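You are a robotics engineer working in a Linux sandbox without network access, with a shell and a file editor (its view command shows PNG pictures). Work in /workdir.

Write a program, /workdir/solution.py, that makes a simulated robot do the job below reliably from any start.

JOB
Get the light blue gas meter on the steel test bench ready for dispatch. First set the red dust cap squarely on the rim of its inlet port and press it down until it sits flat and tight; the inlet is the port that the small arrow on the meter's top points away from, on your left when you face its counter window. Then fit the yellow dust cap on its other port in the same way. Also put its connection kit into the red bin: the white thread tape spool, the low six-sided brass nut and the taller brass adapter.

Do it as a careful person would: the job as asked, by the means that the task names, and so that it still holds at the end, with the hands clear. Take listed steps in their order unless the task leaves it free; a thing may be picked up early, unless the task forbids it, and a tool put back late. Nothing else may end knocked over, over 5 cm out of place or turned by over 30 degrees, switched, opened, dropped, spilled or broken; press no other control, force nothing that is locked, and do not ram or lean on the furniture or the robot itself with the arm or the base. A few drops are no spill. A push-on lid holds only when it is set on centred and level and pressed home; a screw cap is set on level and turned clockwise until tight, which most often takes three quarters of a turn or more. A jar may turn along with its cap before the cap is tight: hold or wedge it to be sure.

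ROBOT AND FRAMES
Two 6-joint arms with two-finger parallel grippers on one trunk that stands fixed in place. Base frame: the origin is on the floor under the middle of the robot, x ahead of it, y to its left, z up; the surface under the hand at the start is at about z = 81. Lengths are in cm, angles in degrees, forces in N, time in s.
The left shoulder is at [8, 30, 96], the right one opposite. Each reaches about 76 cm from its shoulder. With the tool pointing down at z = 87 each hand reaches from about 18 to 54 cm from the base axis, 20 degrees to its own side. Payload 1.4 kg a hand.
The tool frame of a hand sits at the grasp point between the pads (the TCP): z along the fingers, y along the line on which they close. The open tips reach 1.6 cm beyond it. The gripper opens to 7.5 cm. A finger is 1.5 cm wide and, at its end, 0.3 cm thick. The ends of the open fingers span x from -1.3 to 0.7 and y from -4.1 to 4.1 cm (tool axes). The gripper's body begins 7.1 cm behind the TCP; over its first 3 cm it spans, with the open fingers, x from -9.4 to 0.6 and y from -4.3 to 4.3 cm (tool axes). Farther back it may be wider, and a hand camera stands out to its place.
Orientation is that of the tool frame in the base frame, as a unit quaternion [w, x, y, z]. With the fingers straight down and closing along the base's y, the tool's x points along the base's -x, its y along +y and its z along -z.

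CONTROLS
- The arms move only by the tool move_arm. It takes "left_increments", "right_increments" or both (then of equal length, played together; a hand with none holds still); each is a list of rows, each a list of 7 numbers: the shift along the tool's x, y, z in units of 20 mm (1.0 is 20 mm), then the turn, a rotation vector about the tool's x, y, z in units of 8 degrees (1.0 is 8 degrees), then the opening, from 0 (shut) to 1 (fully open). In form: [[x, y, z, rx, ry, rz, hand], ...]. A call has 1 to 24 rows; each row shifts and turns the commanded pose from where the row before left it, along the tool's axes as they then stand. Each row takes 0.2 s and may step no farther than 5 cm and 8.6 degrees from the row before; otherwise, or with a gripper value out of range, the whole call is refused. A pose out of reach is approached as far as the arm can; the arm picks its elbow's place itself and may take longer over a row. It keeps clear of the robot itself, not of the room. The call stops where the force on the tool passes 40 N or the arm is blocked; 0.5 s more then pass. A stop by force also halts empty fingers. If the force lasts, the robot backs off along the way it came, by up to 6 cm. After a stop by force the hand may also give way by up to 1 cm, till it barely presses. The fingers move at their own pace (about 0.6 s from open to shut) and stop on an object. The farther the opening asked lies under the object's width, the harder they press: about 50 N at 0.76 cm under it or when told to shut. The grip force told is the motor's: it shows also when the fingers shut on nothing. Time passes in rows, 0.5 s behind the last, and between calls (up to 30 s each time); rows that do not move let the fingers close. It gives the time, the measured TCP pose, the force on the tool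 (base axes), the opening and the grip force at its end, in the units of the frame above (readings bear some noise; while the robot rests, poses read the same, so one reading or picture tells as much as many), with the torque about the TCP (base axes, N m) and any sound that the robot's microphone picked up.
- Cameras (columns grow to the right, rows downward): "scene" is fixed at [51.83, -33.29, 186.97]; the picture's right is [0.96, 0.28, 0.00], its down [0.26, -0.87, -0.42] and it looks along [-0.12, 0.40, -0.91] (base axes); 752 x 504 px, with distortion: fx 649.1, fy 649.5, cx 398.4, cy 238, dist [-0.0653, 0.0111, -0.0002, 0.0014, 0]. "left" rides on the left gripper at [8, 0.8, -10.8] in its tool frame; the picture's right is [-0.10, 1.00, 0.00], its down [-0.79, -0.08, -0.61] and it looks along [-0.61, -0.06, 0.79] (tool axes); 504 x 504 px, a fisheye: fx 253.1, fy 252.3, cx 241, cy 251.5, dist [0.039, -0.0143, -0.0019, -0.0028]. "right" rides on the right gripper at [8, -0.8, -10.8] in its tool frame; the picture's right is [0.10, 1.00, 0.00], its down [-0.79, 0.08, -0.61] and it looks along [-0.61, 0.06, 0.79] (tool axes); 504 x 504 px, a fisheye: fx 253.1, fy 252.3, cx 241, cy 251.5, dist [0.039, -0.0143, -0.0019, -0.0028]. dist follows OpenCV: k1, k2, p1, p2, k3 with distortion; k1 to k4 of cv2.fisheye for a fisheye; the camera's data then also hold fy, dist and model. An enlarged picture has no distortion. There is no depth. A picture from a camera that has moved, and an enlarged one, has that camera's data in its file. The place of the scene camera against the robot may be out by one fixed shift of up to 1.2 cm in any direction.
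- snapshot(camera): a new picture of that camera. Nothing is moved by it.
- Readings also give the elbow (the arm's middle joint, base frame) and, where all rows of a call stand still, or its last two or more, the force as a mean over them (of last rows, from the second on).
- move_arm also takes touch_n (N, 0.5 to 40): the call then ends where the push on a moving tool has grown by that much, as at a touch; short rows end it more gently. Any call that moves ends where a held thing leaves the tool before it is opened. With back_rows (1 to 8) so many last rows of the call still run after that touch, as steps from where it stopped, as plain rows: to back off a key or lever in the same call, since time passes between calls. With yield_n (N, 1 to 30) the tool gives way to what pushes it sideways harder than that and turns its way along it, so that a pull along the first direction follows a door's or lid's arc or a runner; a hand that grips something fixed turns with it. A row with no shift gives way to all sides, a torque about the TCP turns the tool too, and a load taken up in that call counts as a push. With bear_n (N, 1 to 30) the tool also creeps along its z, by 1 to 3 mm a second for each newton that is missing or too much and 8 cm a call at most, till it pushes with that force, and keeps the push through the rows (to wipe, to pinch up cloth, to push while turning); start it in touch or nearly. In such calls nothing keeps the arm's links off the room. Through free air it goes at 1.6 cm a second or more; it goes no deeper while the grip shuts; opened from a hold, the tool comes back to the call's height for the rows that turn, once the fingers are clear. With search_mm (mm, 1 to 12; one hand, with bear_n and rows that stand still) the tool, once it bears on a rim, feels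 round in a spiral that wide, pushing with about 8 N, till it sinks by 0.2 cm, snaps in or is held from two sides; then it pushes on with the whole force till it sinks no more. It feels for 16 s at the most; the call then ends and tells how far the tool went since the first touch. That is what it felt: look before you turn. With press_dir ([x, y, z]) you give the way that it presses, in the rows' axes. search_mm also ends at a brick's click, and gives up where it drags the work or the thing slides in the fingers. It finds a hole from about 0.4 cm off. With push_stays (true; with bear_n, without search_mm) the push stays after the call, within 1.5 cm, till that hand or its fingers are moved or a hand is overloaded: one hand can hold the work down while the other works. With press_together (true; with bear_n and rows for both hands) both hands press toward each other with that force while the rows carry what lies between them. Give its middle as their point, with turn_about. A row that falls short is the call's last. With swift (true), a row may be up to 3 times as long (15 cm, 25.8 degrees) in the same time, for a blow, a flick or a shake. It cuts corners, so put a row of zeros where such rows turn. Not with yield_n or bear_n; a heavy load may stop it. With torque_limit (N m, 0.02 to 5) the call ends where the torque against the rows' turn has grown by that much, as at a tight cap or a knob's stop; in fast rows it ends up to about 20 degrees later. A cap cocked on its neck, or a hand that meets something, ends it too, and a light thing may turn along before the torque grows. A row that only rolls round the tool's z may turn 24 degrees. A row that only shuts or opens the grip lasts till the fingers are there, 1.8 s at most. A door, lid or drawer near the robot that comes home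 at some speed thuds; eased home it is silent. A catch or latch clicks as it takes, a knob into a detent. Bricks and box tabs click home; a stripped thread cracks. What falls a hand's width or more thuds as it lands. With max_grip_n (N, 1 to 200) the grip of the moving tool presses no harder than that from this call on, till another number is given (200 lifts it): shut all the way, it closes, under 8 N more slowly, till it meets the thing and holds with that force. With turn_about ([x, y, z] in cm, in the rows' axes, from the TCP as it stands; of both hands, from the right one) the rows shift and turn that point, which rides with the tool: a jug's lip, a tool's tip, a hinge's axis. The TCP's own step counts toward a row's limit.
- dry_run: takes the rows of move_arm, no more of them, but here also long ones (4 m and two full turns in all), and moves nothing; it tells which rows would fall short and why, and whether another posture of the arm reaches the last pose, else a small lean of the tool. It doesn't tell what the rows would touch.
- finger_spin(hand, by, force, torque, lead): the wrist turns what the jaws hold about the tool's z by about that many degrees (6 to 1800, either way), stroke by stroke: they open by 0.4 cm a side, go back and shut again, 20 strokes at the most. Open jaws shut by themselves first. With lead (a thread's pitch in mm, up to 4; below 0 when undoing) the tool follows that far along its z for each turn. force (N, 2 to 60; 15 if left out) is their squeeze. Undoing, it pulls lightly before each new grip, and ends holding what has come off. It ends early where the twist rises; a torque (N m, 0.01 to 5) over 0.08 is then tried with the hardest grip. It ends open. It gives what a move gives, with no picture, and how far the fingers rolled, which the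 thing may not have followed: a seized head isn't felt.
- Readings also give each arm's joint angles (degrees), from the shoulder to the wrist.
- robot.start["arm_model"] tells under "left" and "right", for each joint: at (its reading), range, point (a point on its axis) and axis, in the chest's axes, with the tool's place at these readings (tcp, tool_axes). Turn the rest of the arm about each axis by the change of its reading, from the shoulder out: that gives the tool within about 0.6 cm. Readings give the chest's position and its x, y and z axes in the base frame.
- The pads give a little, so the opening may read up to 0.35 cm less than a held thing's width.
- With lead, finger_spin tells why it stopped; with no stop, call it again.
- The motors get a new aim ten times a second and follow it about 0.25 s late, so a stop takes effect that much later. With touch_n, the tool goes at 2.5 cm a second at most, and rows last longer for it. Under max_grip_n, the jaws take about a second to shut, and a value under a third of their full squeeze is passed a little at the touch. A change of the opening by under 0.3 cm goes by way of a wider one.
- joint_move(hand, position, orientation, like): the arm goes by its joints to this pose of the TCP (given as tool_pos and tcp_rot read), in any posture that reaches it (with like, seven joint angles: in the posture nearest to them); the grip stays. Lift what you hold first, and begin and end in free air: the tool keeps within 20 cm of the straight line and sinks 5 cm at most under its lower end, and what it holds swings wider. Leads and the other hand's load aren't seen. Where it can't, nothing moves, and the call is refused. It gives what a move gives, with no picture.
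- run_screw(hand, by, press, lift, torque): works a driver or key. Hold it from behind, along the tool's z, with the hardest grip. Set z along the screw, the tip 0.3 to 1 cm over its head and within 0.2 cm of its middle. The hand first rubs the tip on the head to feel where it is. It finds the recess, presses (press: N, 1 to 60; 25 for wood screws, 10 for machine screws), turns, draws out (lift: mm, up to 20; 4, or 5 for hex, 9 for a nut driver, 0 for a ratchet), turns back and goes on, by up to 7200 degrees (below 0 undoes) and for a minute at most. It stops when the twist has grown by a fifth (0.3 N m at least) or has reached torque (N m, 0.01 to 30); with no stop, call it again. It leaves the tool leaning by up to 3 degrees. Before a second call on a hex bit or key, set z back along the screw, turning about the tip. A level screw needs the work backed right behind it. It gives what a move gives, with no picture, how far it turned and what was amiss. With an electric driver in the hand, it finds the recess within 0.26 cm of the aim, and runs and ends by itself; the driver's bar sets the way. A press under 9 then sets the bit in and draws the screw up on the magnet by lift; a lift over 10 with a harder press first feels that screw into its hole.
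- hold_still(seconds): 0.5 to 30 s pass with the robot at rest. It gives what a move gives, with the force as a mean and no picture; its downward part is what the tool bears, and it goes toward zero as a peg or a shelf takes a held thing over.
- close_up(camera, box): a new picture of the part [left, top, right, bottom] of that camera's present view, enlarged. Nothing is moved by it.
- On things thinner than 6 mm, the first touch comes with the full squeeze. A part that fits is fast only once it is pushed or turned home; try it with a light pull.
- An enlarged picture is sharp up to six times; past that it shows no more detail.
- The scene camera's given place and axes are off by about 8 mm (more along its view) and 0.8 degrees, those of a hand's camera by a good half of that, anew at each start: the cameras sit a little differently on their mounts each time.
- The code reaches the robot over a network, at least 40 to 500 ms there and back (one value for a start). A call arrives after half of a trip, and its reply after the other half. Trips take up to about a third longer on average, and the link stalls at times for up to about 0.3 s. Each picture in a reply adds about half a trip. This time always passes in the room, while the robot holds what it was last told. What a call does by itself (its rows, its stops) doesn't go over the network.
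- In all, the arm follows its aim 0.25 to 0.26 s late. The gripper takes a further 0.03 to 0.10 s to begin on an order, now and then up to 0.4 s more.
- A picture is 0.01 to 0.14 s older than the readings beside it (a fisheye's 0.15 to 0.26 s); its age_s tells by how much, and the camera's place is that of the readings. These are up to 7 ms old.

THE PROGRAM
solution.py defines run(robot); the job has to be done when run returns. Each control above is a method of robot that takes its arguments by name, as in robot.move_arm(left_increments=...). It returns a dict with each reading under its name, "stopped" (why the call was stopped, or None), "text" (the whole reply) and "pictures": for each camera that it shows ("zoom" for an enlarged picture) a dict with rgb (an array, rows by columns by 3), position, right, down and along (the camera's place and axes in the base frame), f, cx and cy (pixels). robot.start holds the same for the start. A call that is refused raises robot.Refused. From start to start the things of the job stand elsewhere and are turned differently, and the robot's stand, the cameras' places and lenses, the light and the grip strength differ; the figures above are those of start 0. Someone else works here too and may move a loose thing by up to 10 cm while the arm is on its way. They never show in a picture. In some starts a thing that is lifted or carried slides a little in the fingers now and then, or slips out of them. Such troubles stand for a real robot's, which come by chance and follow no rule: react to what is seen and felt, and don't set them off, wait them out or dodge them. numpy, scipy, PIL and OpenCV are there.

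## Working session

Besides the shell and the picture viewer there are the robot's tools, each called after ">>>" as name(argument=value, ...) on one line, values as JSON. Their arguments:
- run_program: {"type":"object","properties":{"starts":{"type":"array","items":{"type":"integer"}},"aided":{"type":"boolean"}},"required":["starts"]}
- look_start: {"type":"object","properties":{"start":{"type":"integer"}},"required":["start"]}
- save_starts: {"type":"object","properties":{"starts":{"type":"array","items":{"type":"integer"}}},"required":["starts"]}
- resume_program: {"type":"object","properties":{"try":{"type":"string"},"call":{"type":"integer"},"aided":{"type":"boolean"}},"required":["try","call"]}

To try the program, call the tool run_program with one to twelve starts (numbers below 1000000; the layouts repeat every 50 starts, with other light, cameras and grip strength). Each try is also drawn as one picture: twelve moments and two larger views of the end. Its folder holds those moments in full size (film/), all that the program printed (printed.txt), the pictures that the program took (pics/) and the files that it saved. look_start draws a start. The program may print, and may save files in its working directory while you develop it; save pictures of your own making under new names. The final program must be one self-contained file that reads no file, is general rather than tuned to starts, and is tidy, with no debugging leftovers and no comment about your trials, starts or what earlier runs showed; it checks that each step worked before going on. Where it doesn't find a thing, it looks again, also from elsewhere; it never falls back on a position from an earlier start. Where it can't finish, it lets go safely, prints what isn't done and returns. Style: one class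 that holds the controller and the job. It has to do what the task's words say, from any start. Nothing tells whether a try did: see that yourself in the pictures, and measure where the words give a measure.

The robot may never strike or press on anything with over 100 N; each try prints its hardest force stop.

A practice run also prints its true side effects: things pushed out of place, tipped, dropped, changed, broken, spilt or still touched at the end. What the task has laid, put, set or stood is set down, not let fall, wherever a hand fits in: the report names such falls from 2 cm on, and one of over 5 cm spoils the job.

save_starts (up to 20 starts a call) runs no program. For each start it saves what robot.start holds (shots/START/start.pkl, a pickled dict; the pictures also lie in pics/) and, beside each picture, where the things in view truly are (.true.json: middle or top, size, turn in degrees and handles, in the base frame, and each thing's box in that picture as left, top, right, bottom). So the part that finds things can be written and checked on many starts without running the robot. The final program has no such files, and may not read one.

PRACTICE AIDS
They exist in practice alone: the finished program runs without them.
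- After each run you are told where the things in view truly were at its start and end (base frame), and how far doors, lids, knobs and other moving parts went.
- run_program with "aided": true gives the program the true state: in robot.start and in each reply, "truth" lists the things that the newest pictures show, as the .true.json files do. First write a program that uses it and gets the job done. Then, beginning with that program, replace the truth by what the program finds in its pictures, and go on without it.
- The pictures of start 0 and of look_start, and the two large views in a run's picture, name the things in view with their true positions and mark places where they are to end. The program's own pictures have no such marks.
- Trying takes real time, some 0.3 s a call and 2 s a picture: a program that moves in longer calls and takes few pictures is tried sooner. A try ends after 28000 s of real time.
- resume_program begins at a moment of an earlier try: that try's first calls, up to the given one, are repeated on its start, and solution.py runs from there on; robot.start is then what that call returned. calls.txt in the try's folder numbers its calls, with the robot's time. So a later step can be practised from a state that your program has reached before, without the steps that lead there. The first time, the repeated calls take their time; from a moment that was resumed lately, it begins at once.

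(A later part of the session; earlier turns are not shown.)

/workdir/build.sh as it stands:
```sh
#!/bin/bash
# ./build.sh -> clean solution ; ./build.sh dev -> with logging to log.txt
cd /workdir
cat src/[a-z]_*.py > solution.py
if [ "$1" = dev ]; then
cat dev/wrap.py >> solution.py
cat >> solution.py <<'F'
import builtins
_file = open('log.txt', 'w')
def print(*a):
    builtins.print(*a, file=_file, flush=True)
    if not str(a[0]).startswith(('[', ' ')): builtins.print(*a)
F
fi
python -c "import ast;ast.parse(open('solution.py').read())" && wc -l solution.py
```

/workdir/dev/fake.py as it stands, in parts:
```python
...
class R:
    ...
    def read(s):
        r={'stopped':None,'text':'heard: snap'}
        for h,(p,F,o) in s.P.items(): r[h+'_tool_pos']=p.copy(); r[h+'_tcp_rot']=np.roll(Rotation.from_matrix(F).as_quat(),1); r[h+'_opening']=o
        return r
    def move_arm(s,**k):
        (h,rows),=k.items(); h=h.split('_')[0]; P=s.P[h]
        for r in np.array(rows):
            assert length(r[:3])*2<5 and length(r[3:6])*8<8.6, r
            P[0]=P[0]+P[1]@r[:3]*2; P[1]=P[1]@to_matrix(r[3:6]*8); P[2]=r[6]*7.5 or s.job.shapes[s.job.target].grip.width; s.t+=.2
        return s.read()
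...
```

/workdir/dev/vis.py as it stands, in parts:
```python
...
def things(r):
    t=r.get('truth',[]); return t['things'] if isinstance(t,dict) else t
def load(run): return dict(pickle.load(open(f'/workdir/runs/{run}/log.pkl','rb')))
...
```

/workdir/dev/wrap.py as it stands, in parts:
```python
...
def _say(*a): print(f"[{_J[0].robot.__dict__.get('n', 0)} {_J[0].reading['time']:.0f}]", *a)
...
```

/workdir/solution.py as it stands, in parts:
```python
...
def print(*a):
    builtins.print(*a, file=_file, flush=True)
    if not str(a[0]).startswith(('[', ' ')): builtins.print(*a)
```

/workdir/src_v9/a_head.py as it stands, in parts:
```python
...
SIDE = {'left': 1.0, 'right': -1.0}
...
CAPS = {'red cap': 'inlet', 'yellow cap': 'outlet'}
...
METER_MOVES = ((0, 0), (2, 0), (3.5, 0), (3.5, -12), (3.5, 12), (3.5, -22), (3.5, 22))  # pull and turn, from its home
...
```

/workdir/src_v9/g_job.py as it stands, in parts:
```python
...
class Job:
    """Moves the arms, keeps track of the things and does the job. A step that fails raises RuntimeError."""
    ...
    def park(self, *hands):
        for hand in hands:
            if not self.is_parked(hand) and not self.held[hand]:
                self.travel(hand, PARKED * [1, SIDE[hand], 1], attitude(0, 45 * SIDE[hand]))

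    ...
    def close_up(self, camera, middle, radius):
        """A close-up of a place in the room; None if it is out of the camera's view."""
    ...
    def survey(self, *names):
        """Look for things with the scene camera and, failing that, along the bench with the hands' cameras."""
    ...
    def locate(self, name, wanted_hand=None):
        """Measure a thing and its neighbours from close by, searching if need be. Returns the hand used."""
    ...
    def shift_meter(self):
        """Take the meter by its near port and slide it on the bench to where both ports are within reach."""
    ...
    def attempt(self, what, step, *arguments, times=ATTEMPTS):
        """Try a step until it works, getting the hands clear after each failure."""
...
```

```bash
cd /workdir && cat > dev/slips.py <<'F'
import glob,pickle,numpy as np,re
for d in sorted(glob.glob('runs/0[23]*_start*')):
    if d[5:8] in ('026','027','028'): continue
    try: S=pickle.load(open(d+'/servo.pkl','rb'))
    except Exception: continue
    seq=[];cur=[]
    for e in S:
        if e[8]: cur.append((e[0],e[7]))
        elif cur: seq.append(cur); cur=[]
    for c in seq:
        o=np.array([x[1] for x in c])
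        if o.max()-o.min()>0.025: print(d[5:],c[0][0],len(c),o[np.r_[0,np.nonzero(np.abs(np.diff(o))>0.011)[0]+1]])
F
python dev/slips.py
```

```text
025_start52 133 11 [4.18 4.2  4.18 4.16 4.19]
025_start53 243 11 [2.12 2.09]
025_start54 46 31 [4.14 4.16]
025_start54 192 10 [4.29 4.26 4.29 4.27]
025_start56 235 11 [2.03 1.98]
025_start57 218 12 [4.31 4.28]
025_start66 153 7 [5.06]
025_start68 241 11 [1.97 2.  ]
029_start106 236 11 [2.09 2.04]
029_start114 193 9 [3.75 3.73 3.68]
029_start115 228 8 [2.03 2.  ]
029_start117 93 19 [4.19 4.14 4.16]
029_start117 205 9 [2.02 1.97]
030_start150 108 16 [4.17 4.21]
030_start166 184 11 [3.74 3.71]
032_start24 168 8 [5.12 5.07 5.13]
033_start127 247 11 [3.77 3.72]
034_start77 186 10 [3.73 3.76]
036_start0 260 9 [2.03 1.98]
036_start2 162 11 [5.1  5.06]
036_start70 174 9 [4.93 4.89]
036_start70 228 8 [2.05 2.01]
036_start77 208 11 [4.97 4.88]
037_start127 50 21 [4.19 4.13]
037_start127 187 9 [4.92 4.95 4.87]
037_start3 161 9 [4.95 4.92 4.9 ]
037_start74 183 9 [5.15 5.12]
```

```bash
cd /workdir && cat > dev/slides.py <<'F'
import glob,re,numpy as np
out=[]
for d in sorted(glob.glob('runs/0[23]*_start*')):
    if d[5:8] in ('026','027','028') or d[5:8]<'022': continue
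    try: T=open(d+'/log.txt').read()
    except Exception: continue
    for s in T.split('== seat')[1:]:
        s=s.split('== press')[0]
        g=[(np.array(a.split(),float),np.array(b.split(),float)) for a,b in re.findall(r'grip \[(.*?)\] \[(.*?)\]',s)]
        if not g: continue
        h=[(np.array([.65,0,1.6])-o)@a for o,a in g]
        out.append((d[5:],np.round(h[:3],1)))
h0=np.array([o[1][0] for o in out]); print(len(h0),np.histogram(h0,np.arange(-1,1.6,.2)))
for o in out:
    if o[1].max()>0.7 or np.ptp(o[1])>0.35: print(o)
F
python dev/slides.py
```

```text
129 (array([ 0,  0,  0,  0,  0, 16, 80, 32,  0,  1,  0,  0]), array([-1.00000000e+00, -8.00000000e-01, -6.00000000e-01, -4.00000000e-01,
       -2.00000000e-01, -2.22044605e-16,  2.00000000e-01,  4.00000000e-01,
        6.00000000e-01,  8.00000000e-01,  1.00000000e+00,  1.20000000e+00,
        1.40000000e+00]))
('036_start2', array([0.8, 0.7, 0.7]))
```

```bash
cd /workdir && cat > dev/puts.py <<'F'
import glob,re,numpy as np,collections
out=collections.defaultdict(list)
for d in sorted(glob.glob('runs/0[23]*_start*')):
    if d[5:8] in ('026','027','028') or d[5:8]<'025': continue
    try: T=open(d+'/log.txt').read()
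    except Exception: continue
    for s in T.split('== stow ')[1:]:
        name=s.split()[0]
        if '== put' not in s: continue
        p=s.split('== put')[1].split('fingers')[0]
        m=re.findall(r'miss \[(.*?)\]',p)
        if m: out[name].append((round(float(m[-1].split()[2]),1),d[5:]))
for k,v in out.items(): print(k,sorted(x[0] for x in v), sorted(v)[-4:])
F
python dev/puts.py; python - <<'F'
from PIL import Image
ims=[Image.open(f'/workdir/runs/037_start74/film/{n}') for n in ('10_512s.png',)]
print(ims[0].size)
F
ls runs/037_start74/pics | tail -30
```

```text
tape [-0.3, -0.3, -0.1, -0.1, -0.1, 0.0, 0.0, -0.0, 0.0, 0.0, -0.0, -0.0, -0.0, 0.1, 0.1, 0.1, 0.1, 0.1, 0.1, 0.1, 0.1, 0.1, 0.1, 0.1, 0.2, 0.2, 0.2, 0.2, 0.2, 0.2, 0.2, 0.2, 0.2, 0.2, 0.2, 0.3, 0.3, 0.3, 0.3, 0.3, 0.3, 0.3, 0.3, 0.3, 0.3, 0.3, 0.3, 0.3, 0.3, 0.4, 0.4, 0.4, 0.4, 0.5] [(0.4, '036_start2'), (0.4, '036_start77'), (0.4, '037_start74'), (0.5, '030_start150')]
nut [-0.2, -0.2, -0.1, -0.1, -0.1, -0.1, 0.0, -0.0, 0.0, 0.0, 0.0, 0.1, 0.1, 0.1, 0.1, 0.1, 0.1, 0.1, 0.2, 0.2, 0.2, 0.2, 0.2, 0.2, 0.2, 0.2, 0.2, 0.2, 0.3, 0.3, 0.3, 0.3, 0.3, 0.3, 0.4, 0.4, 0.4, 0.4, 0.4, 0.4, 0.4, 0.4, 0.5, 0.5, 0.5, 0.6, 0.6, 0.6, 0.7, 0.7, 0.8, 0.9, 0.9, 1.0] [(0.8, '033_start20'), (0.9, '030_start153'), (0.9, '032_start20'), (1.0, '029_start114')]
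adapter [-0.4, -0.3, -0.2, -0.2, -0.1, -0.1, -0.1, -0.1, -0.1, -0.0, 0.0, 0.0, 0.0, -0.0, -0.0, 0.0, 0.0, 0.1, 0.1, 0.1, 0.1, 0.1, 0.1, 0.1, 0.1, 0.1, 0.1, 0.1, 0.1, 0.1, 0.2, 0.2, 0.2, 0.2, 0.2, 0.2, 0.2, 0.2, 0.2, 0.3, 0.3, 0.3, 0.3, 0.3, 0.3, 0.3, 0.4, 0.4, 0.4, 0.4, 0.4, 0.5, 0.5] [(0.4, '033_start77'), (0.4, '037_start27'), (0.5, '036_start0'), (0.5, '036_start77')]
(640, 400)
259_zoom.json
259_zoom.png
272_zoom.json
272_zoom.png
273_zoom.json
273_zoom.png
275_zoom.json
275_zoom.png
277_zoom.json
277_zoom.png
279_zoom.json
279_zoom.png
296_zoom.json
296_zoom.png
300_scene.json
300_scene.png
301_zoom.json
301_zoom.png
304_zoom.json
304_zoom.png
307_zoom.json
307_zoom.png
318_zoom.json
318_zoom.png
320_zoom.json
320_zoom.png
330_zoom.json
330_zoom.png
331_zoom.json
331_zoom.png
```

```bash
cd /workdir && cat > solution.py <<'F'
import numpy as np
from scipy.spatial.transform import Rotation
def run(robot):
    r = robot.start
    def show(r): print(r['time'], r['left_tool_pos'], r['left_opening'], r['left_grip_force'], r['left_contact_force'], r['stopped'], [l for l in r['text'].splitlines() if l.startswith('heard')], [(t['centre'], t['tilt']) for t in (r.get('truth') or []) if 'adapter' in t['name']] if isinstance(r.get('truth'), list) else '')
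    show(r)
    r = robot.move_arm(left_increments=[[0]*7]*4); show(r)
    robot.close_up(camera='left', box=[170, 150, 330, 310])
    w, x, y, z = r['left_tcp_rot']; F = Rotation.from_quat([x, y, z, w]).as_matrix()
    step = F.T @ np.array([-0.28, -0.11, 1]) / 2
    r = robot.move_arm(left_increments=[[*step, 0, 0, 0, 0]]*6); show(r)
    robot.close_up(camera='left', box=[170, 150, 330, 310])
    r = robot.move_arm(left_increments=[[*(F.T @ np.array([-0.3, -1, 0.2]) / 2), 0, 0, 0, 0]]*10); show(r)
    robot.close_up(camera='left', box=[170, 150, 330, 310])
F
```

```text
(no output)
```

>>> resume_program(try="037_start74", call=248, aided=true)

```text
start 74: the program ran to its end; ended at 500 s after 6 calls; force stops 0; side effects: none; picture: runs/038_start74/film.png
truly, at the start (base frame, cm): gas meter middle [55.6, -4.7, 95.0], turned -156.0 degrees; thread tape middle [50.8, 24.6, 81.7], turned -42.0 degrees; flat-cell bin middle [64.0, 30.6, 85.0], turned 0.0 degrees; union nut middle [48.4, 50.8, 81.9], turned 131.0 degrees; brass adapter middle [67.1, 56.0, 83.0], turned -48.0 degrees; dust cap middle [51.0, -27.0, 81.8], turned -90.0 degrees; dust cap middle [53.0, -21.0, 81.8], turned -90.0 degrees; clamp button middle [44.6, 47.5, 76.7], slid to -0.0 (shut 0.0, open 0.4); left flap latch middle [46.4, 41.8, 58.4], slid to 0.0 (shut 0.0, open 2.0); flow nozzle middle [74.0, 34.6, 83.1], turned -70.0 degrees; worn gasket middle [73.5, 24.6, 81.1], turned -90.0 degrees; blanking cap middle [75.0, -37.0, 81.3], turned -90.0 degrees; jack knob middle [74.5, -18.0, 85.2], turned to 1079.3 degrees (shut 0.0, open 1080.0); flow nozzle middle [74.5, 41.6, 83.1], turned -90.0 degrees; pipe clamp middle [74.9, -46.2, 81.7], turned 110.0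 degrees; right flap latch middle [46.4, -61.8, 58.4], slid to 0.0 (shut 0.0, open 2.0)
truly, at the end (base frame, cm): gas meter middle [55.6, -4.7, 95.0], turned -156.0 degrees; thread tape middle [65.9, 29.2, 82.1], turned -33.0 degrees; flat-cell bin middle [64.0, 30.6, 85.0], turned 0.0 degrees; union nut middle [66.0, 28.7, 83.8], turned 113.0 degrees; brass adapter middle [65.5, 55.5, 83.0], turned -47.0 degrees; flow nozzle middle [74.5, 41.6, 83.1], turned -90.0 degrees; clamp ram middle [84.0, 51.5, 94.5], slid to 0.0 (shut -0.1, open 3.4); flow nozzle middle [74.0, 34.6, 83.1], turned -70.0 degrees; clamp button middle [44.6, 47.5, 76.7], slid to -0.0 (shut 0.0, open 0.4); worn gasket middle [73.5, 24.6, 81.1], turned -90.0 degrees; left flap latch middle [46.4, 41.8, 58.4], slid to 0.0 (shut 0.0, open 2.0)
truly, parts that move: clamp button slides from 0 (shut) to 4 (open) mm: -0 at the start, -0 to -0 on the way, -0 at the end; left flap latch slides from 0 (shut) to 20 (open) mm: 0 at the start, 0 to 0 on the way, 0 at the end; jack knob turns from 0 (shut) to 1080 (open) degrees: 1079.3 at the start, 1079.3 to 1079.3 on the way, 1079.3 at the end; right flap latch slides from 0 (shut) to 20 (open) mm: 0 at the start, 0 to 0 on the way, 0 at the end; pipe sealing head slides from 0 (shut) to 9 (open) mm: 3.3 at the start, 3.3 to 3.3 on the way, 3.3 at the end; pick-up head turns from 0 (shut) to 50 (open) degrees: 0 at the start, 0 to 0 on the way, 0 at the end; jack plate slides from 0 (shut) to 24 (open) mm: 24 at the start, 24 to 24 on the way, 24 at the end; jack link turns from -10 (shut) to 1 (open) degrees: -0 at the start, -0 to -0 on the way, -0 at the end
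493.0 [66.25, 55.24, 84.95] 4.83 0.1 [-12.0, -4.6, -1.3] None [] [([67.1, 56.0, 83.0], 0)]
494.9 [66.18, 55.25, 84.97] 2.01 50.9 [-7.1, -3.8, -0.1] None [] [([67.0, 56.2, 83.0], 1)]
497.5 [64.6, 54.61, 89.56] 0.01 38.7 [6.5, 2.3, -0.9] None [] [([65.5, 55.5, 83.0], 0)]
499.0 [64.52, 54.57, 89.82] 0.01 38.3 [-8.3, -3.0, -1.3] stopped in row 1 (left hand): the held thing left the tool; the commanded pose is now the measured one [] [([65.5, 55.5, 83.0], 0)]
```

```bash
cd /workdir && cat > solution.py <<'F'
import numpy as np
from scipy.spatial.transform import Rotation
def run(robot):
    r = robot.start
    def show(r): print(r['time'], r['left_tool_pos'], r['left_opening'], r['left_grip_force'], r['left_contact_force'], r['stopped'], [l for l in r['text'].splitlines() if l.startswith('heard')], [(t['centre'], t['tilt']) for t in (r.get('truth') or []) if 'adapter' in t['name']] if isinstance(r.get('truth'), list) else '')
    def look(): show(dict(r, truth=robot.close_up(camera='left', box=[170, 150, 330, 310]).get('truth')))
    w, x, y, z = r['left_tcp_rot']; F = Rotation.from_quat([x, y, z, w]).as_matrix()
    r = robot.move_arm(left_increments=[[0]*6 + [0.8]]*2 + [[*(F.T @ np.array([0, 0, -0.55]) / 2), 0, 0, 0, 0.8]]*4); show(r)
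    r = robot.move_arm(left_increments=[[0]*7]*4); look()
    step = F.T @ np.array([-0.28, -0.11, 1]) / 2
    r = robot.move_arm(left_increments=[[*step, 0, 0, 0, 0]]*6); look()
    for k in range(3):
        r = robot.move_arm(left_increments=[[*(F.T @ np.array([-0.3, -0.3 * (-1) ** k, 0.2]) / 2), 0, 0, 0, 0]]*10); look()
F
```

```text
(no output)
```

>>> resume_program(try="037_start74", call=248, aided=true)

```text
start 74: the program ran to its end; ended at 511 s after 11 calls; force stops 0; side effects: adapter is still touched; picture: runs/039_start74/film.png
truly, at the start (base frame, cm): gas meter middle [55.6, -4.7, 95.0], turned -156.0 degrees; thread tape middle [50.8, 24.6, 81.7], turned -42.0 degrees; flat-cell bin middle [64.0, 30.6, 85.0], turned 0.0 degrees; union nut middle [48.4, 50.8, 81.9], turned 131.0 degrees; brass adapter middle [67.1, 56.0, 83.0], turned -48.0 degrees; dust cap middle [51.0, -27.0, 81.8], turned -90.0 degrees; dust cap middle [53.0, -21.0, 81.8], turned -90.0 degrees; clamp button middle [44.6, 47.5, 76.7], slid to -0.0 (shut 0.0, open 0.4); left flap latch middle [46.4, 41.8, 58.4], slid to 0.0 (shut 0.0, open 2.0); flow nozzle middle [74.0, 34.6, 83.1], turned -70.0 degrees; worn gasket middle [73.5, 24.6, 81.1], turned -90.0 degrees; blanking cap middle [75.0, -37.0, 81.3], turned -90.0 degrees; jack knob middle [74.5, -18.0, 85.2], turned to 1079.3 degrees (shut 0.0, open 1080.0); flow nozzle middle [74.5, 41.6, 83.1], turned -90.0 degrees; pipe clamp middle [74.9, -46.2, 81.7], turned 110.0 degrees; right flap latch middle [46.4, -61.8, 58.4], slid to 0.0 (shut 0.0, open 2.0)
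truly, at the end (base frame, cm): gas meter middle [55.6, -4.7, 95.0], turned -156.0 degrees; thread tape middle [65.9, 29.2, 82.1], turned -33.0 degrees; flat-cell bin middle [64.0, 30.6, 85.0], turned 0.0 degrees; union nut middle [66.0, 28.7, 83.8], turned 113.0 degrees; brass adapter middle [56.1, 52.4, 93.2], turned -42.0 degrees; flow nozzle middle [74.5, 41.6, 83.1], turned -90.0 degrees; flow nozzle middle [74.0, 34.6, 83.1], turned -70.0 degrees; clamp ram middle [84.0, 51.5, 94.5], slid to 0.0 (shut -0.1, open 3.4); worn gasket middle [73.5, 24.6, 81.1], turned -90.0 degrees
truly, parts that move: clamp button slides from 0 (shut) to 4 (open) mm: -0 at the start, -0 to -0 on the way, -0 at the end; left flap latch slides from 0 (shut) to 20 (open) mm: 0 at the start, 0 to 0 on the way, 0 at the end; jack knob turns from 0 (shut) to 1080 (open) degrees: 1079.3 at the start, 1079.3 to 1079.3 on the way, 1079.3 at the end; right flap latch slides from 0 (shut) to 20 (open) mm: 0 at the start, 0 to 0 on the way, 0 at the end; clamp ram slides from -1 (shut) to 34 (open) mm: 0 at the start, 0 to 0 on the way, 0 at the end
495.3 [66.16, 55.29, 83.06] 6.06 0.0 [3.3, 0.5, 1.2] None [] [([67.1, 56.0, 83.0], 0)]
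497.3 [66.2, 55.28, 83.04] 3.44 51.1 [-8.0, -3.6, 0.7] None [] [([67.2, 56.2, 83.0], 1)]
499.9 [64.37, 54.52, 87.01] 3.44 51.3 [9.3, 3.5, -1.5] None [] [([65.3, 55.4, 86.8], 2)]
503.3 [61.05, 51.5, 88.94] 3.44 51.6 [10.9, 4.2, -0.7] None [] [([62.0, 52.4, 88.7], 3)]
506.7 [58.37, 54.46, 91.11] 3.44 50.6 [5.6, 2.1, -0.9] None [] [([59.4, 55.1, 91.0], 2)]
510.1 [55.21, 51.56, 93.34] 3.44 51.1 [4.4, 2.9, 0.2] None [] [([56.1, 52.4, 93.2], 2)]
```

```bash
cd /workdir && cat > solution.py <<'F'
import numpy as np
from scipy.spatial.transform import Rotation
def run(robot):
    r = robot.start
    def show(r): print(r['time'], r['left_tool_pos'], r['left_opening'], r['left_grip_force'], r['left_contact_force'], r['stopped'], [l for l in r['text'].splitlines() if l.startswith('heard')], [(t['centre'], t['tilt']) for t in (r.get('truth') or []) if 'adapter' in t['name']] if isinstance(r.get('truth'), list) else '')
    def look(): show(dict(r, truth=robot.close_up(camera='left', box=[170, 150, 330, 310]).get('truth')))
    w, x, y, z = r['left_tcp_rot']; F = Rotation.from_quat([x, y, z, w]).as_matrix()
    r = robot.move_arm(left_increments=[[0]*7]*4); look()
    step = F.T @ np.array([-0.28, -0.11, 1]) / 2
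    for k in range(9):
        r = robot.move_arm(left_increments=[[*step, 0, 0, 0, 0]]); look()
F
```

```text
(no output)
```

>>> resume_program(try="037_start74", call=248, aided=true)

```text
start 74: the program ran to its end; ended at 510 s after 20 calls; force stops 0; side effects: adapter is still touched; picture: runs/040_start74/film.png
truly, at the start (base frame, cm): gas meter middle [55.6, -4.7, 95.0], turned -156.0 degrees; thread tape middle [50.8, 24.6, 81.7], turned -42.0 degrees; flat-cell bin middle [64.0, 30.6, 85.0], turned 0.0 degrees; union nut middle [48.4, 50.8, 81.9], turned 131.0 degrees; brass adapter middle [67.1, 56.0, 83.0], turned -48.0 degrees; dust cap middle [51.0, -27.0, 81.8], turned -90.0 degrees; dust cap middle [53.0, -21.0, 81.8], turned -90.0 degrees; clamp button middle [44.6, 47.5, 76.7], slid to -0.0 (shut 0.0, open 0.4); left flap latch middle [46.4, 41.8, 58.4], slid to 0.0 (shut 0.0, open 2.0); flow nozzle middle [74.0, 34.6, 83.1], turned -70.0 degrees; worn gasket middle [73.5, 24.6, 81.1], turned -90.0 degrees; blanking cap middle [75.0, -37.0, 81.3], turned -90.0 degrees; jack knob middle [74.5, -18.0, 85.2], turned to 1079.3 degrees (shut 0.0, open 1080.0); flow nozzle middle [74.5, 41.6, 83.1], turned -90.0 degrees; pipe clamp middle [74.9, -46.2, 81.7], turned 110.0 degrees; right flap latch middle [46.4, -61.8, 58.4], slid to 0.0 (shut 0.0, open 2.0)
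truly, at the end (base frame, cm): gas meter middle [55.6, -4.7, 95.0], turned -156.0 degrees; thread tape middle [65.9, 29.2, 82.1], turned -33.0 degrees; flat-cell bin middle [64.0, 30.6, 85.0], turned 0.0 degrees; union nut middle [66.0, 28.7, 83.8], turned 113.0 degrees; brass adapter middle [64.1, 54.9, 89.5], turned -49.0 degrees; flow nozzle middle [74.5, 41.6, 83.1], turned -90.0 degrees; clamp ram middle [84.0, 51.5, 94.5], slid to 0.0 (shut -0.1, open 3.4); flow nozzle middle [74.0, 34.6, 83.1], turned -70.0 degrees; worn gasket middle [73.5, 24.6, 81.1], turned -90.0 degrees
truly, parts that move: clamp button slides from 0 (shut) to 4 (open) mm: -0 at the start, -0 to -0 on the way, -0 at the end; left flap latch slides from 0 (shut) to 20 (open) mm: 0 at the start, 0 to 0 on the way, 0 at the end; jack knob turns from 0 (shut) to 1080 (open) degrees: 1079.3 at the start, 1079.3 to 1079.3 on the way, 1079.3 at the end; right flap latch slides from 0 (shut) to 20 (open) mm: 0 at the start, 0 to 0 on the way, 0 at the end; clamp ram slides from -1 (shut) to 34 (open) mm: 0 at the start, 0 to 0 on the way, 0 at the end
494.9 [66.18, 55.25, 84.97] 2.01 50.9 [-7.1, -3.8, -0.1] None [] [([67.0, 56.2, 83.0], 1)]
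496.5 [66.22, 55.18, 85.06] 2.01 51.2 [6.4, 2.3, -1.3] None [] [([67.0, 56.2, 83.0], 1)]
498.1 [65.51, 54.9, 85.19] 2.01 51.2 [13.7, 5.9, -1.0] None [] [([66.2, 55.8, 83.1], 2)]
499.8 [65.05, 54.86, 85.93] 2.01 51.0 [-6.6, -2.2, -2.7] None [] [([65.7, 55.6, 83.8], 3)]
501.4 [64.89, 54.67, 86.93] 2.01 51.2 [13.6, 5.2, -2.1] None [] [([65.6, 55.5, 84.8], 2)]
503.0 [64.62, 54.63, 88.1] 2.01 50.9 [7.2, 3.0, -1.8] None [] [([65.4, 55.4, 86.0], 2)]
504.6 [64.21, 54.48, 88.73] 2.01 51.0 [15.3, 5.8, -0.7] None [] [([65.0, 55.3, 86.7], 3)]
506.1 [63.89, 54.34, 89.65] 2.01 51.4 [6.9, 2.5, -2.9] None [] [([64.6, 55.1, 87.5], 3)]
507.9 [63.74, 54.26, 90.78] 2.01 51.0 [-4.7, -1.4, -3.5] None [] [([64.4, 55.0, 88.7], 3)]
509.6 [63.4, 54.0, 91.49] 2.01 50.5 [-7.3, -3.1, -4.9] None [] [([64.1, 54.9, 89.5], 3)]
```

```bash
cd /workdir && cat > solution.py <<'F'
import numpy as np
from scipy.spatial.transform import Rotation
def run(robot):
    r = robot.start
    def show(r): print(r['time'], r['left_tool_pos'], r['left_opening'], r['left_grip_force'], r['left_contact_force'], r['stopped'], [l for l in r['text'].splitlines() if l.startswith('heard')], [(t['centre'], t['tilt']) for t in (r.get('truth') or []) if 'adapter' in t['name']] if isinstance(r.get('truth'), list) else '')
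    def look(): show(dict(r, truth=robot.close_up(camera='left', box=[170, 150, 330, 310]).get('truth')))
    w, x, y, z = r['left_tcp_rot']; F = Rotation.from_quat([x, y, z, w]).as_matrix()
    r = robot.move_arm(left_increments=[[0]*6 + [0.8]]*2 + [[*(F.T @ np.array([0, 0, -0.02]) / 2), 0, 0, 0, 0.8]]*4); show(r)
    r = robot.move_arm(left_increments=[[0]*7]*4); look()
    step = F.T @ np.array([-0.28, -0.11, 1]) / 2
    r = robot.move_arm(left_increments=[[*step, 0, 0, 0, 0]]*6); look()
    for k in range(3):
        r = robot.move_arm(left_increments=[[*(F.T @ np.array([-0.3, -1.5 * (-1) ** k, 0.2]) / 2), 0, 0, 0, 0]]*10); look()
F
```

```text
(no output)
```

>>> resume_program(try="037_start74", call=248, aided=true)

```text
start 74: the program ran to its end; ended at 511 s after 11 calls; force stops 0; side effects: adapter is still touched; picture: runs/041_start74/film.png
truly, at the start (base frame, cm): gas meter middle [55.6, -4.7, 95.0], turned -156.0 degrees; thread tape middle [50.8, 24.6, 81.7], turned -42.0 degrees; flat-cell bin middle [64.0, 30.6, 85.0], turned 0.0 degrees; union nut middle [48.4, 50.8, 81.9], turned 131.0 degrees; brass adapter middle [67.1, 56.0, 83.0], turned -48.0 degrees; dust cap middle [51.0, -27.0, 81.8], turned -90.0 degrees; dust cap middle [53.0, -21.0, 81.8], turned -90.0 degrees; clamp button middle [44.6, 47.5, 76.7], slid to -0.0 (shut 0.0, open 0.4); left flap latch middle [46.4, 41.8, 58.4], slid to 0.0 (shut 0.0, open 2.0); flow nozzle middle [74.0, 34.6, 83.1], turned -70.0 degrees; worn gasket middle [73.5, 24.6, 81.1], turned -90.0 degrees; blanking cap middle [75.0, -37.0, 81.3], turned -90.0 degrees; jack knob middle [74.5, -18.0, 85.2], turned to 1079.3 degrees (shut 0.0, open 1080.0); flow nozzle middle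 [74.5, 41.6, 83.1], turned -90.0 degrees; pipe clamp middle [74.9, -46.2, 81.7], turned 110.0 degrees; right flap latch middle [46.4, -61.8, 58.4], slid to 0.0 (shut 0.0, open 2.0)
truly, at the end (base frame, cm): gas meter middle [55.6, -4.7, 95.0], turned -156.0 degrees; thread tape middle [65.9, 29.1, 82.1], turned -33.0 degrees; flat-cell bin middle [64.0, 30.5, 85.0], turned 0.0 degrees; union nut middle [66.0, 28.7, 83.8], turned 113.0 degrees; brass adapter middle [56.1, 40.1, 93.2], turned -49.0 degrees; flow nozzle middle [74.5, 41.6, 83.1], turned -90.0 degrees; flow nozzle middle [74.0, 34.6, 83.1], turned -70.0 degrees; worn gasket middle [73.5, 24.6, 81.1], turned -90.0 degrees; clamp ram middle [84.0, 51.5, 94.5], slid to 0.0 (shut -0.1, open 3.4); gasket middle [75.0, 4.6, 81.1], turned -90.0 degrees
truly, parts that move: clamp button slides from 0 (shut) to 4 (open) mm: -0 at the start, -0 to -0 on the way, -0 at the end; left flap latch slides from 0 (shut) to 20 (open) mm: 0 at the start, 0 to 0 on the way, 0 at the end; jack knob turns from 0 (shut) to 1080 (open) degrees: 1079.3 at the start, 1079.3 to 1079.3 on the way, 1079.3 at the end; right flap latch slides from 0 (shut) to 20 (open) mm: 0 at the start, 0 to 0 on the way, 0 at the end; clamp ram slides from -1 (shut) to 34 (open) mm: 0 at the start, 0 to 0 on the way, 0 at the end
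495.3 [66.23, 55.24, 84.96] 6.04 0.0 [-6.7, -3.5, -0.1] None [] [([67.1, 56.0, 83.0], 0)]
497.3 [66.24, 55.26, 84.97] 1.97 50.7 [-4.2, -1.7, 0.6] None [] [([67.0, 56.2, 83.0], 0)]
499.9 [64.38, 54.52, 89.03] 1.97 51.1 [9.4, 3.4, -0.6] None [] [([65.1, 55.3, 86.9], 2)]
503.3 [61.07, 39.61, 91.16] 1.97 50.8 [2.6, 1.2, -0.6] None [] [([61.8, 40.4, 89.0], 3)]
506.7 [58.2, 54.41, 94.34] 1.97 51.3 [-7.3, -4.2, -2.5] None [] [([59.0, 55.1, 92.4], 1)]
510.1 [55.37, 39.52, 95.65] 1.98 51.3 [5.5, 0.9, 0.1] None [] [([56.1, 40.1, 93.2], 3)]
```

```bash
cd /workdir && cat > dev/x_far.py <<'F'
_prep = Job.prepare
def _prep2(s):
    global METER_MOVES
    _prep(s); s.locate('meter', 'right')
    real, moves, seen = s.home, METER_MOVES, s.things['meter']
    away = np.array([5, -3, 0]) if real.origin[0] > 62 else np.array([10, 2, 0])
    s.home = SimpleNamespace(origin=real.origin + away, yaw=real.yaw); METER_MOVES = ((0, 0),)
    try: s.shift_meter(); s.park(*SIDE)
    finally: s.home, METER_MOVES = real, moves; s.things['meter'] = seen
    _say('---- pushed away')
Job.prepare = _prep2
def _short(s):
    s.attempt('looking round', s.prepare, times=1)
    for cap, port in CAPS.items(): s.attempt(cap, s.fit_cap, cap, port)
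    s.park(*SIDE); s.survey('meter')
Job.run = _short
F
./build.sh dev && cat dev/x_far.py >> solution.py
```

```text
1733 solution.py
```

>>> run_program(starts=[24,27,20], aided=true)

```text
start 24: the program ran to its end; ended at 497 s after 242 calls; force stops 0; side effects: none; picture: runs/042_start24/film.png
truly, at the start (base frame, cm): gas meter middle [55.6, -4.7, 95.0], turned -156.0 degrees; thread tape middle [50.8, 24.6, 81.7], turned -42.0 degrees; flat-cell bin middle [64.0, 30.6, 85.0], turned 0.0 degrees; union nut middle [48.4, 50.8, 81.9], turned 131.0 degrees; brass adapter middle [67.1, 56.0, 83.0], turned -48.0 degrees; dust cap middle [51.0, -27.0, 81.8], turned -90.0 degrees; dust cap middle [53.0, -21.0, 81.8], turned -90.0 degrees; clamp button middle [44.6, 47.5, 76.7], slid to -0.0 (shut 0.0, open 0.4); left flap latch middle [46.4, 41.8, 58.4], slid to 0.0 (shut 0.0, open 2.0); worn gasket middle [73.5, 24.6, 81.1], turned -90.0 degrees; flow nozzle middle [74.0, 34.6, 83.1], turned -70.0 degrees; blanking cap middle [75.0, -37.0, 81.3], turned -90.0 degrees; jack knob middle [74.5, -18.0, 85.2], turned to 1079.3 degrees (shut 0.0, open 1080.0); flow nozzle middle [74.5, 41.6, 83.1], turned -90.0 degrees; pipe clamp middle [74.9, -46.2, 81.7], turned 110.0 degrees; gasket middle [75.0, 4.6, 81.1], turned -90.0 degrees
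truly, at the end (base frame, cm): gas meter middle [54.1, -6.1, 95.0], turned -157.0 degrees; thread tape middle [50.8, 24.6, 81.7], turned -42.0 degrees; flat-cell bin middle [64.0, 30.6, 85.0], turned 0.0 degrees; union nut middle [48.4, 50.8, 81.9], turned 131.0 degrees; brass adapter middle [67.1, 56.0, 83.0], turned -48.0 degrees; clamp button middle [44.6, 47.5, 76.7], slid to -0.0 (shut 0.0, open 0.4)
truly, parts that move: clamp button slides from 0 (shut) to 4 (open) mm: -0 at the start, -0 to -0 on the way, -0 at the end; left flap latch slides from 0 (shut) to 20 (open) mm: 0 at the start, 0 to 0 on the way, 0 at the end; jack knob turns from 0 (shut) to 1080 (open) degrees: 1079.3 at the start, 1079.3 to 1079.3 on the way, 1079.3 at the end; right flap latch slides from 0 (shut) to 20 (open) mm: 0 at the start, 0 to 0 on the way, 0 at the end; pipe sealing head slides from 0 (shut) to 9 (open) mm: 3.3 at the start, 3.3 to 3.3 on the way, 3.3 at the end; pick-up head turns from 0 (shut) to 50 (open) degrees: 0 at the start, 0 to 0 on the way, 0 at the end; jack plate slides from 0 (shut) to 24 (open) mm: 24 at the start, 24 to 24 on the way, 24 at the end; jack link turns from -10 (shut) to 1 (open) degrees: -0 at the start, -0 to -0 on the way, -0 at the end

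start 27: the program ran to its end; ended at 426 s after 232 calls; force stops 0; side effects: none; picture: runs/042_start27/film.png
truly, at the start (base frame, cm): gas meter middle [63.9, -6.4, 95.0], turned 3.0 degrees; thread tape middle [58.8, 10.6, 81.7], turned 87.0 degrees; flat-cell bin middle [67.7, 25.7, 85.0], turned -180.0 degrees; union nut middle [54.1, 35.9, 81.9], turned -14.0 degrees; brass adapter middle [58.8, 47.2, 83.0], turned -164.0 degrees; dust cap middle [56.0, -27.0, 81.8], turned -90.0 degrees; dust cap middle [58.0, -21.0, 81.8], turned -90.0 degrees; clamp button middle [49.6, 47.5, 76.7], slid to -0.0 (shut 0.0, open 0.4); left flap latch middle [51.4, 41.8, 58.4], slid to 0.0 (shut 0.0, open 2.0); flow nozzle middle [79.5, 29.6, 83.1], turned -90.0 degrees; flow nozzle middle [79.0, 22.6, 83.1], turned -70.0 degrees; blanking cap middle [80.0, -37.0, 81.3], turned -90.0 degrees; jack knob middle [79.5, -18.0, 85.2], turned to 1079.3 degrees (shut 0.0, open 1080.0); worn gasket middle [78.5, 12.6, 81.1], turned -90.0 degrees; pipe clamp middle [79.9, -46.2, 81.7], turned 110.0 degrees
truly, at the end (base frame, cm): gas meter middle [61.3, -7.3, 95.0], turned 23.0 degrees; thread tape middle [58.8, 10.6, 81.7], turned 87.0 degrees; flat-cell bin middle [67.7, 25.7, 85.0], turned -180.0 degrees; union nut middle [54.1, 35.9, 81.9], turned -14.0 degrees; brass adapter middle [58.8, 47.2, 83.0], turned -164.0 degrees; clamp button middle [49.6, 47.5, 76.7], slid to -0.0 (shut 0.0, open 0.4)
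truly, parts that move: clamp button slides from 0 (shut) to 4 (open) mm: -0 at the start, -0 to -0 on the way, -0 at the end; left flap latch slides from 0 (shut) to 20 (open) mm: 0 at the start, 0 to 0 on the way, 0 at the end; jack knob turns from 0 (shut) to 1080 (open) degrees: 1079.3 at the start, 1079.3 to 1079.3 on the way, 1079.3 at the end; pipe sealing head slides from 0 (shut) to 9 (open) mm: 3.3 at the start, 3.3 to 3.3 on the way, 3.3 at the end; pick-up head turns from 0 (shut) to 50 (open) degrees: 0 at the start, 0 to 0 on the way, 0 at the end; jack plate slides from 0 (shut) to 24 (open) mm: 24 at the start, 24 to 24 on the way, 24 at the end; jack link turns from -10 (shut) to 1 (open) degrees: -0 at the start, -0 to -0 on the way, -0 at the end; jack link turns from -10 (shut) to 1 (open) degrees: -0 at the start, -0 to -0 on the way, -0 at the end

start 20: the program ran to its end; ended at 473 s after 234 calls; force stops 0; side effects: meter was pushed out of place; picture: runs/042_start20/film.png
truly, at the start (base frame, cm): gas meter middle [53.4, -2.2, 95.0], turned 0.0 degrees; thread tape middle [47.8, 32.9, 81.7], turned -116.0 degrees; flat-cell bin middle [58.1, 17.8, 85.0], turned 6.0 degrees; union nut middle [57.8, 32.3, 81.9], turned 107.0 degrees; brass adapter middle [57.1, 48.2, 83.0], turned -179.0 degrees; dust cap middle [48.0, -31.0, 81.8], turned -90.0 degrees; dust cap middle [46.0, -37.0, 81.8], turned -90.0 degrees; clamp button middle [39.6, 37.5, 76.7], slid to -0.0 (shut 0.0, open 0.4); jack knob middle [69.5, -28.0, 85.2], turned to 1079.3 degrees (shut 0.0, open 1080.0); flow nozzle middle [69.5, 31.1, 83.1], turned -90.0 degrees; flow nozzle middle [69.0, 24.1, 83.1], turned -70.0 degrees; left flap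 latch middle [41.4, 31.8, 58.4], slid to 0.0 (shut 0.0, open 2.0); blanking cap middle [70.0, -47.0, 81.3], turned -90.0 degrees; pipe clamp middle [69.9, -56.2, 81.7], turned 110.0 degrees; clamp ram middle [79.0, 41.5, 94.5], slid to 0.0 (shut -0.1, open 3.4); jack plate middle [82.0, -28.0, 89.7], slid to 2.4 (shut 0.0, open 2.4)
truly, at the end (base frame, cm): gas meter middle [60.7, -1.8, 95.0], turned -8.0 degrees; thread tape middle [47.8, 32.9, 81.7], turned -116.0 degrees; flat-cell bin middle [58.1, 17.8, 85.0], turned 6.0 degrees; union nut middle [57.8, 32.3, 81.9], turned 107.0 degrees; brass adapter middle [57.1, 48.2, 83.0], turned -179.0 degrees; clamp button middle [39.6, 37.5, 76.7], slid to -0.0 (shut 0.0, open 0.4)
truly, parts that move: clamp button slides from 0 (shut) to 4 (open) mm: -0 at the start, -0 to -0 on the way, -0 at the end; jack knob turns from 0 (shut) to 1080 (open) degrees: 1079.3 at the start, 1079.3 to 1079.3 on the way, 1079.3 at the end; left flap latch slides from 0 (shut) to 20 (open) mm: 0 at the start, 0 to 0 on the way, 0 at the end; clamp ram slides from -1 (shut) to 34 (open) mm: 0 at the start, 0 to 0 on the way, 0 at the end; jack plate slides from 0 (shut) to 24 (open) mm: 24 at the start, 24 to 24 on the way, 24 at the end; jack link turns from -10 (shut) to 1 (open) degrees: -0 at the start, -0 to -0 on the way, -0 at the end; pipe sealing head slides from 0 (shut) to 9 (open) mm: 3.3 at the start, 3.3 to 3.3 on the way, 3.3 at the end; pick-up head turns from 0 (shut) to 50 (open) degrees: 0 at the start, 0 to 0 on the way, 0 at the end
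```

```bash
cd /workdir; python dev/audit.py 042; for s in 24 27 20; do echo "## $s"; grep -n "shift\|pushed\|^[a-z]\|seated" runs/042_start$s/log.txt | cut -c1-200; done
```

```text
20 caps {'in': (np.float64(108.6), 0, 109), 'out': (np.float64(108.6), 0, 207)} snaps 2 seat looks [2, 5] press [1, 2] (['r', 'l'], ['57', '79']) surveys 2 ['meter [7.3 0.3 0. ] calls 54-78'] 
24 caps {'in': (np.float64(108.6), 0, 166), 'out': (np.float64(108.6), 0, 221)} snaps 2 seat looks [3, 3] press [1, 2] (['r', 'r'], ['72', '40']) surveys 2 ['meter [9.5 2.2 0. ] calls 46-70', 'meter [-11.1  -3.7   0. ] calls 78-105'] 
27 caps {'in': (np.float64(108.6), 0, 148), 'out': (np.float64(108.6), 0, 220)} snaps 2 seat looks [2, 3] press [1, 2] (['r', 'l'], ['49', '91']) surveys 2 ['meter [ 4.2 -1.4  0. ] calls 59-78', 'meter [-7.   0.6  0. ] calls 86-109'] 
## 24
33:[38 51] == shift_meter
42:[44 73] shift plan (array([10.1 ,  1.63,  0.  ]), np.float64(3.0104231418349627)) ease now 1.23
54:[67 130] ---- pushed away
63:[70 140] == shift_meter
72:[76 165] shift plan (array([-11.67,  -3.15,   0.  ]), np.float64(-3.8940182830727963)) ease now -99.87
169:[166 343] seated red cap off [ 0.08  0.13 -1.29] axis [ 0. -0.  1.]
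233:[221 437] seated yellow cap off [ 0.14  0.28 -1.25] axis [-0.  0.  1.]
## 27
49:[51 75] == shift_meter
58:[57 96] shift plan (array([ 4.73, -2.65,  0.  ]), np.float64(2.073745393386233)) ease now -1.07
71:[75 134] ---- pushed away
79:[78 143] == shift_meter
87:[84 163] shift plan (array([-7.12, -1.38,  0.  ]), np.float64(24.486732133223654)) ease now -100.17
155:[148 259] seated red cap off [ 0.12  0.   -1.21] axis [-0.  0.  1.]
235:[215 394] seated yellow cap off [ 0.14 -0.1  -1.05] axis [-0.01  0.    1.  ]
## 20
43:[46 65] == shift_meter
52:[52 86] shift plan (array([10.34,  1.79,  0.  ]), np.float64(-0.9748258979808497)) ease now 1.96
64:[75 144] ---- pushed away
122:[109 208] seated red cap off [ 0.03  0.07 -1.13] axis [-0. -0.  1.]
235:[207 393] seated yellow cap off [ 0.02  0.11 -1.06] axis [-0.02  0.01  1.  ]
```

```bash
cd /workdir && diff -r src src_v9 && ./build.sh && awk 'length>120' solution.py | wc -l; grep -n "open(\|pickle\|truth\|PROBE\|TODO\|start [0-9]" solution.py; python -m pyflakes solution.py 2>&1 | head; md5sum solution.py
```

```text
1633 solution.py
0
python3.13: No module named pyflakes
4072d9d6596a609b79555ccdb68b32c6  solution.py
```

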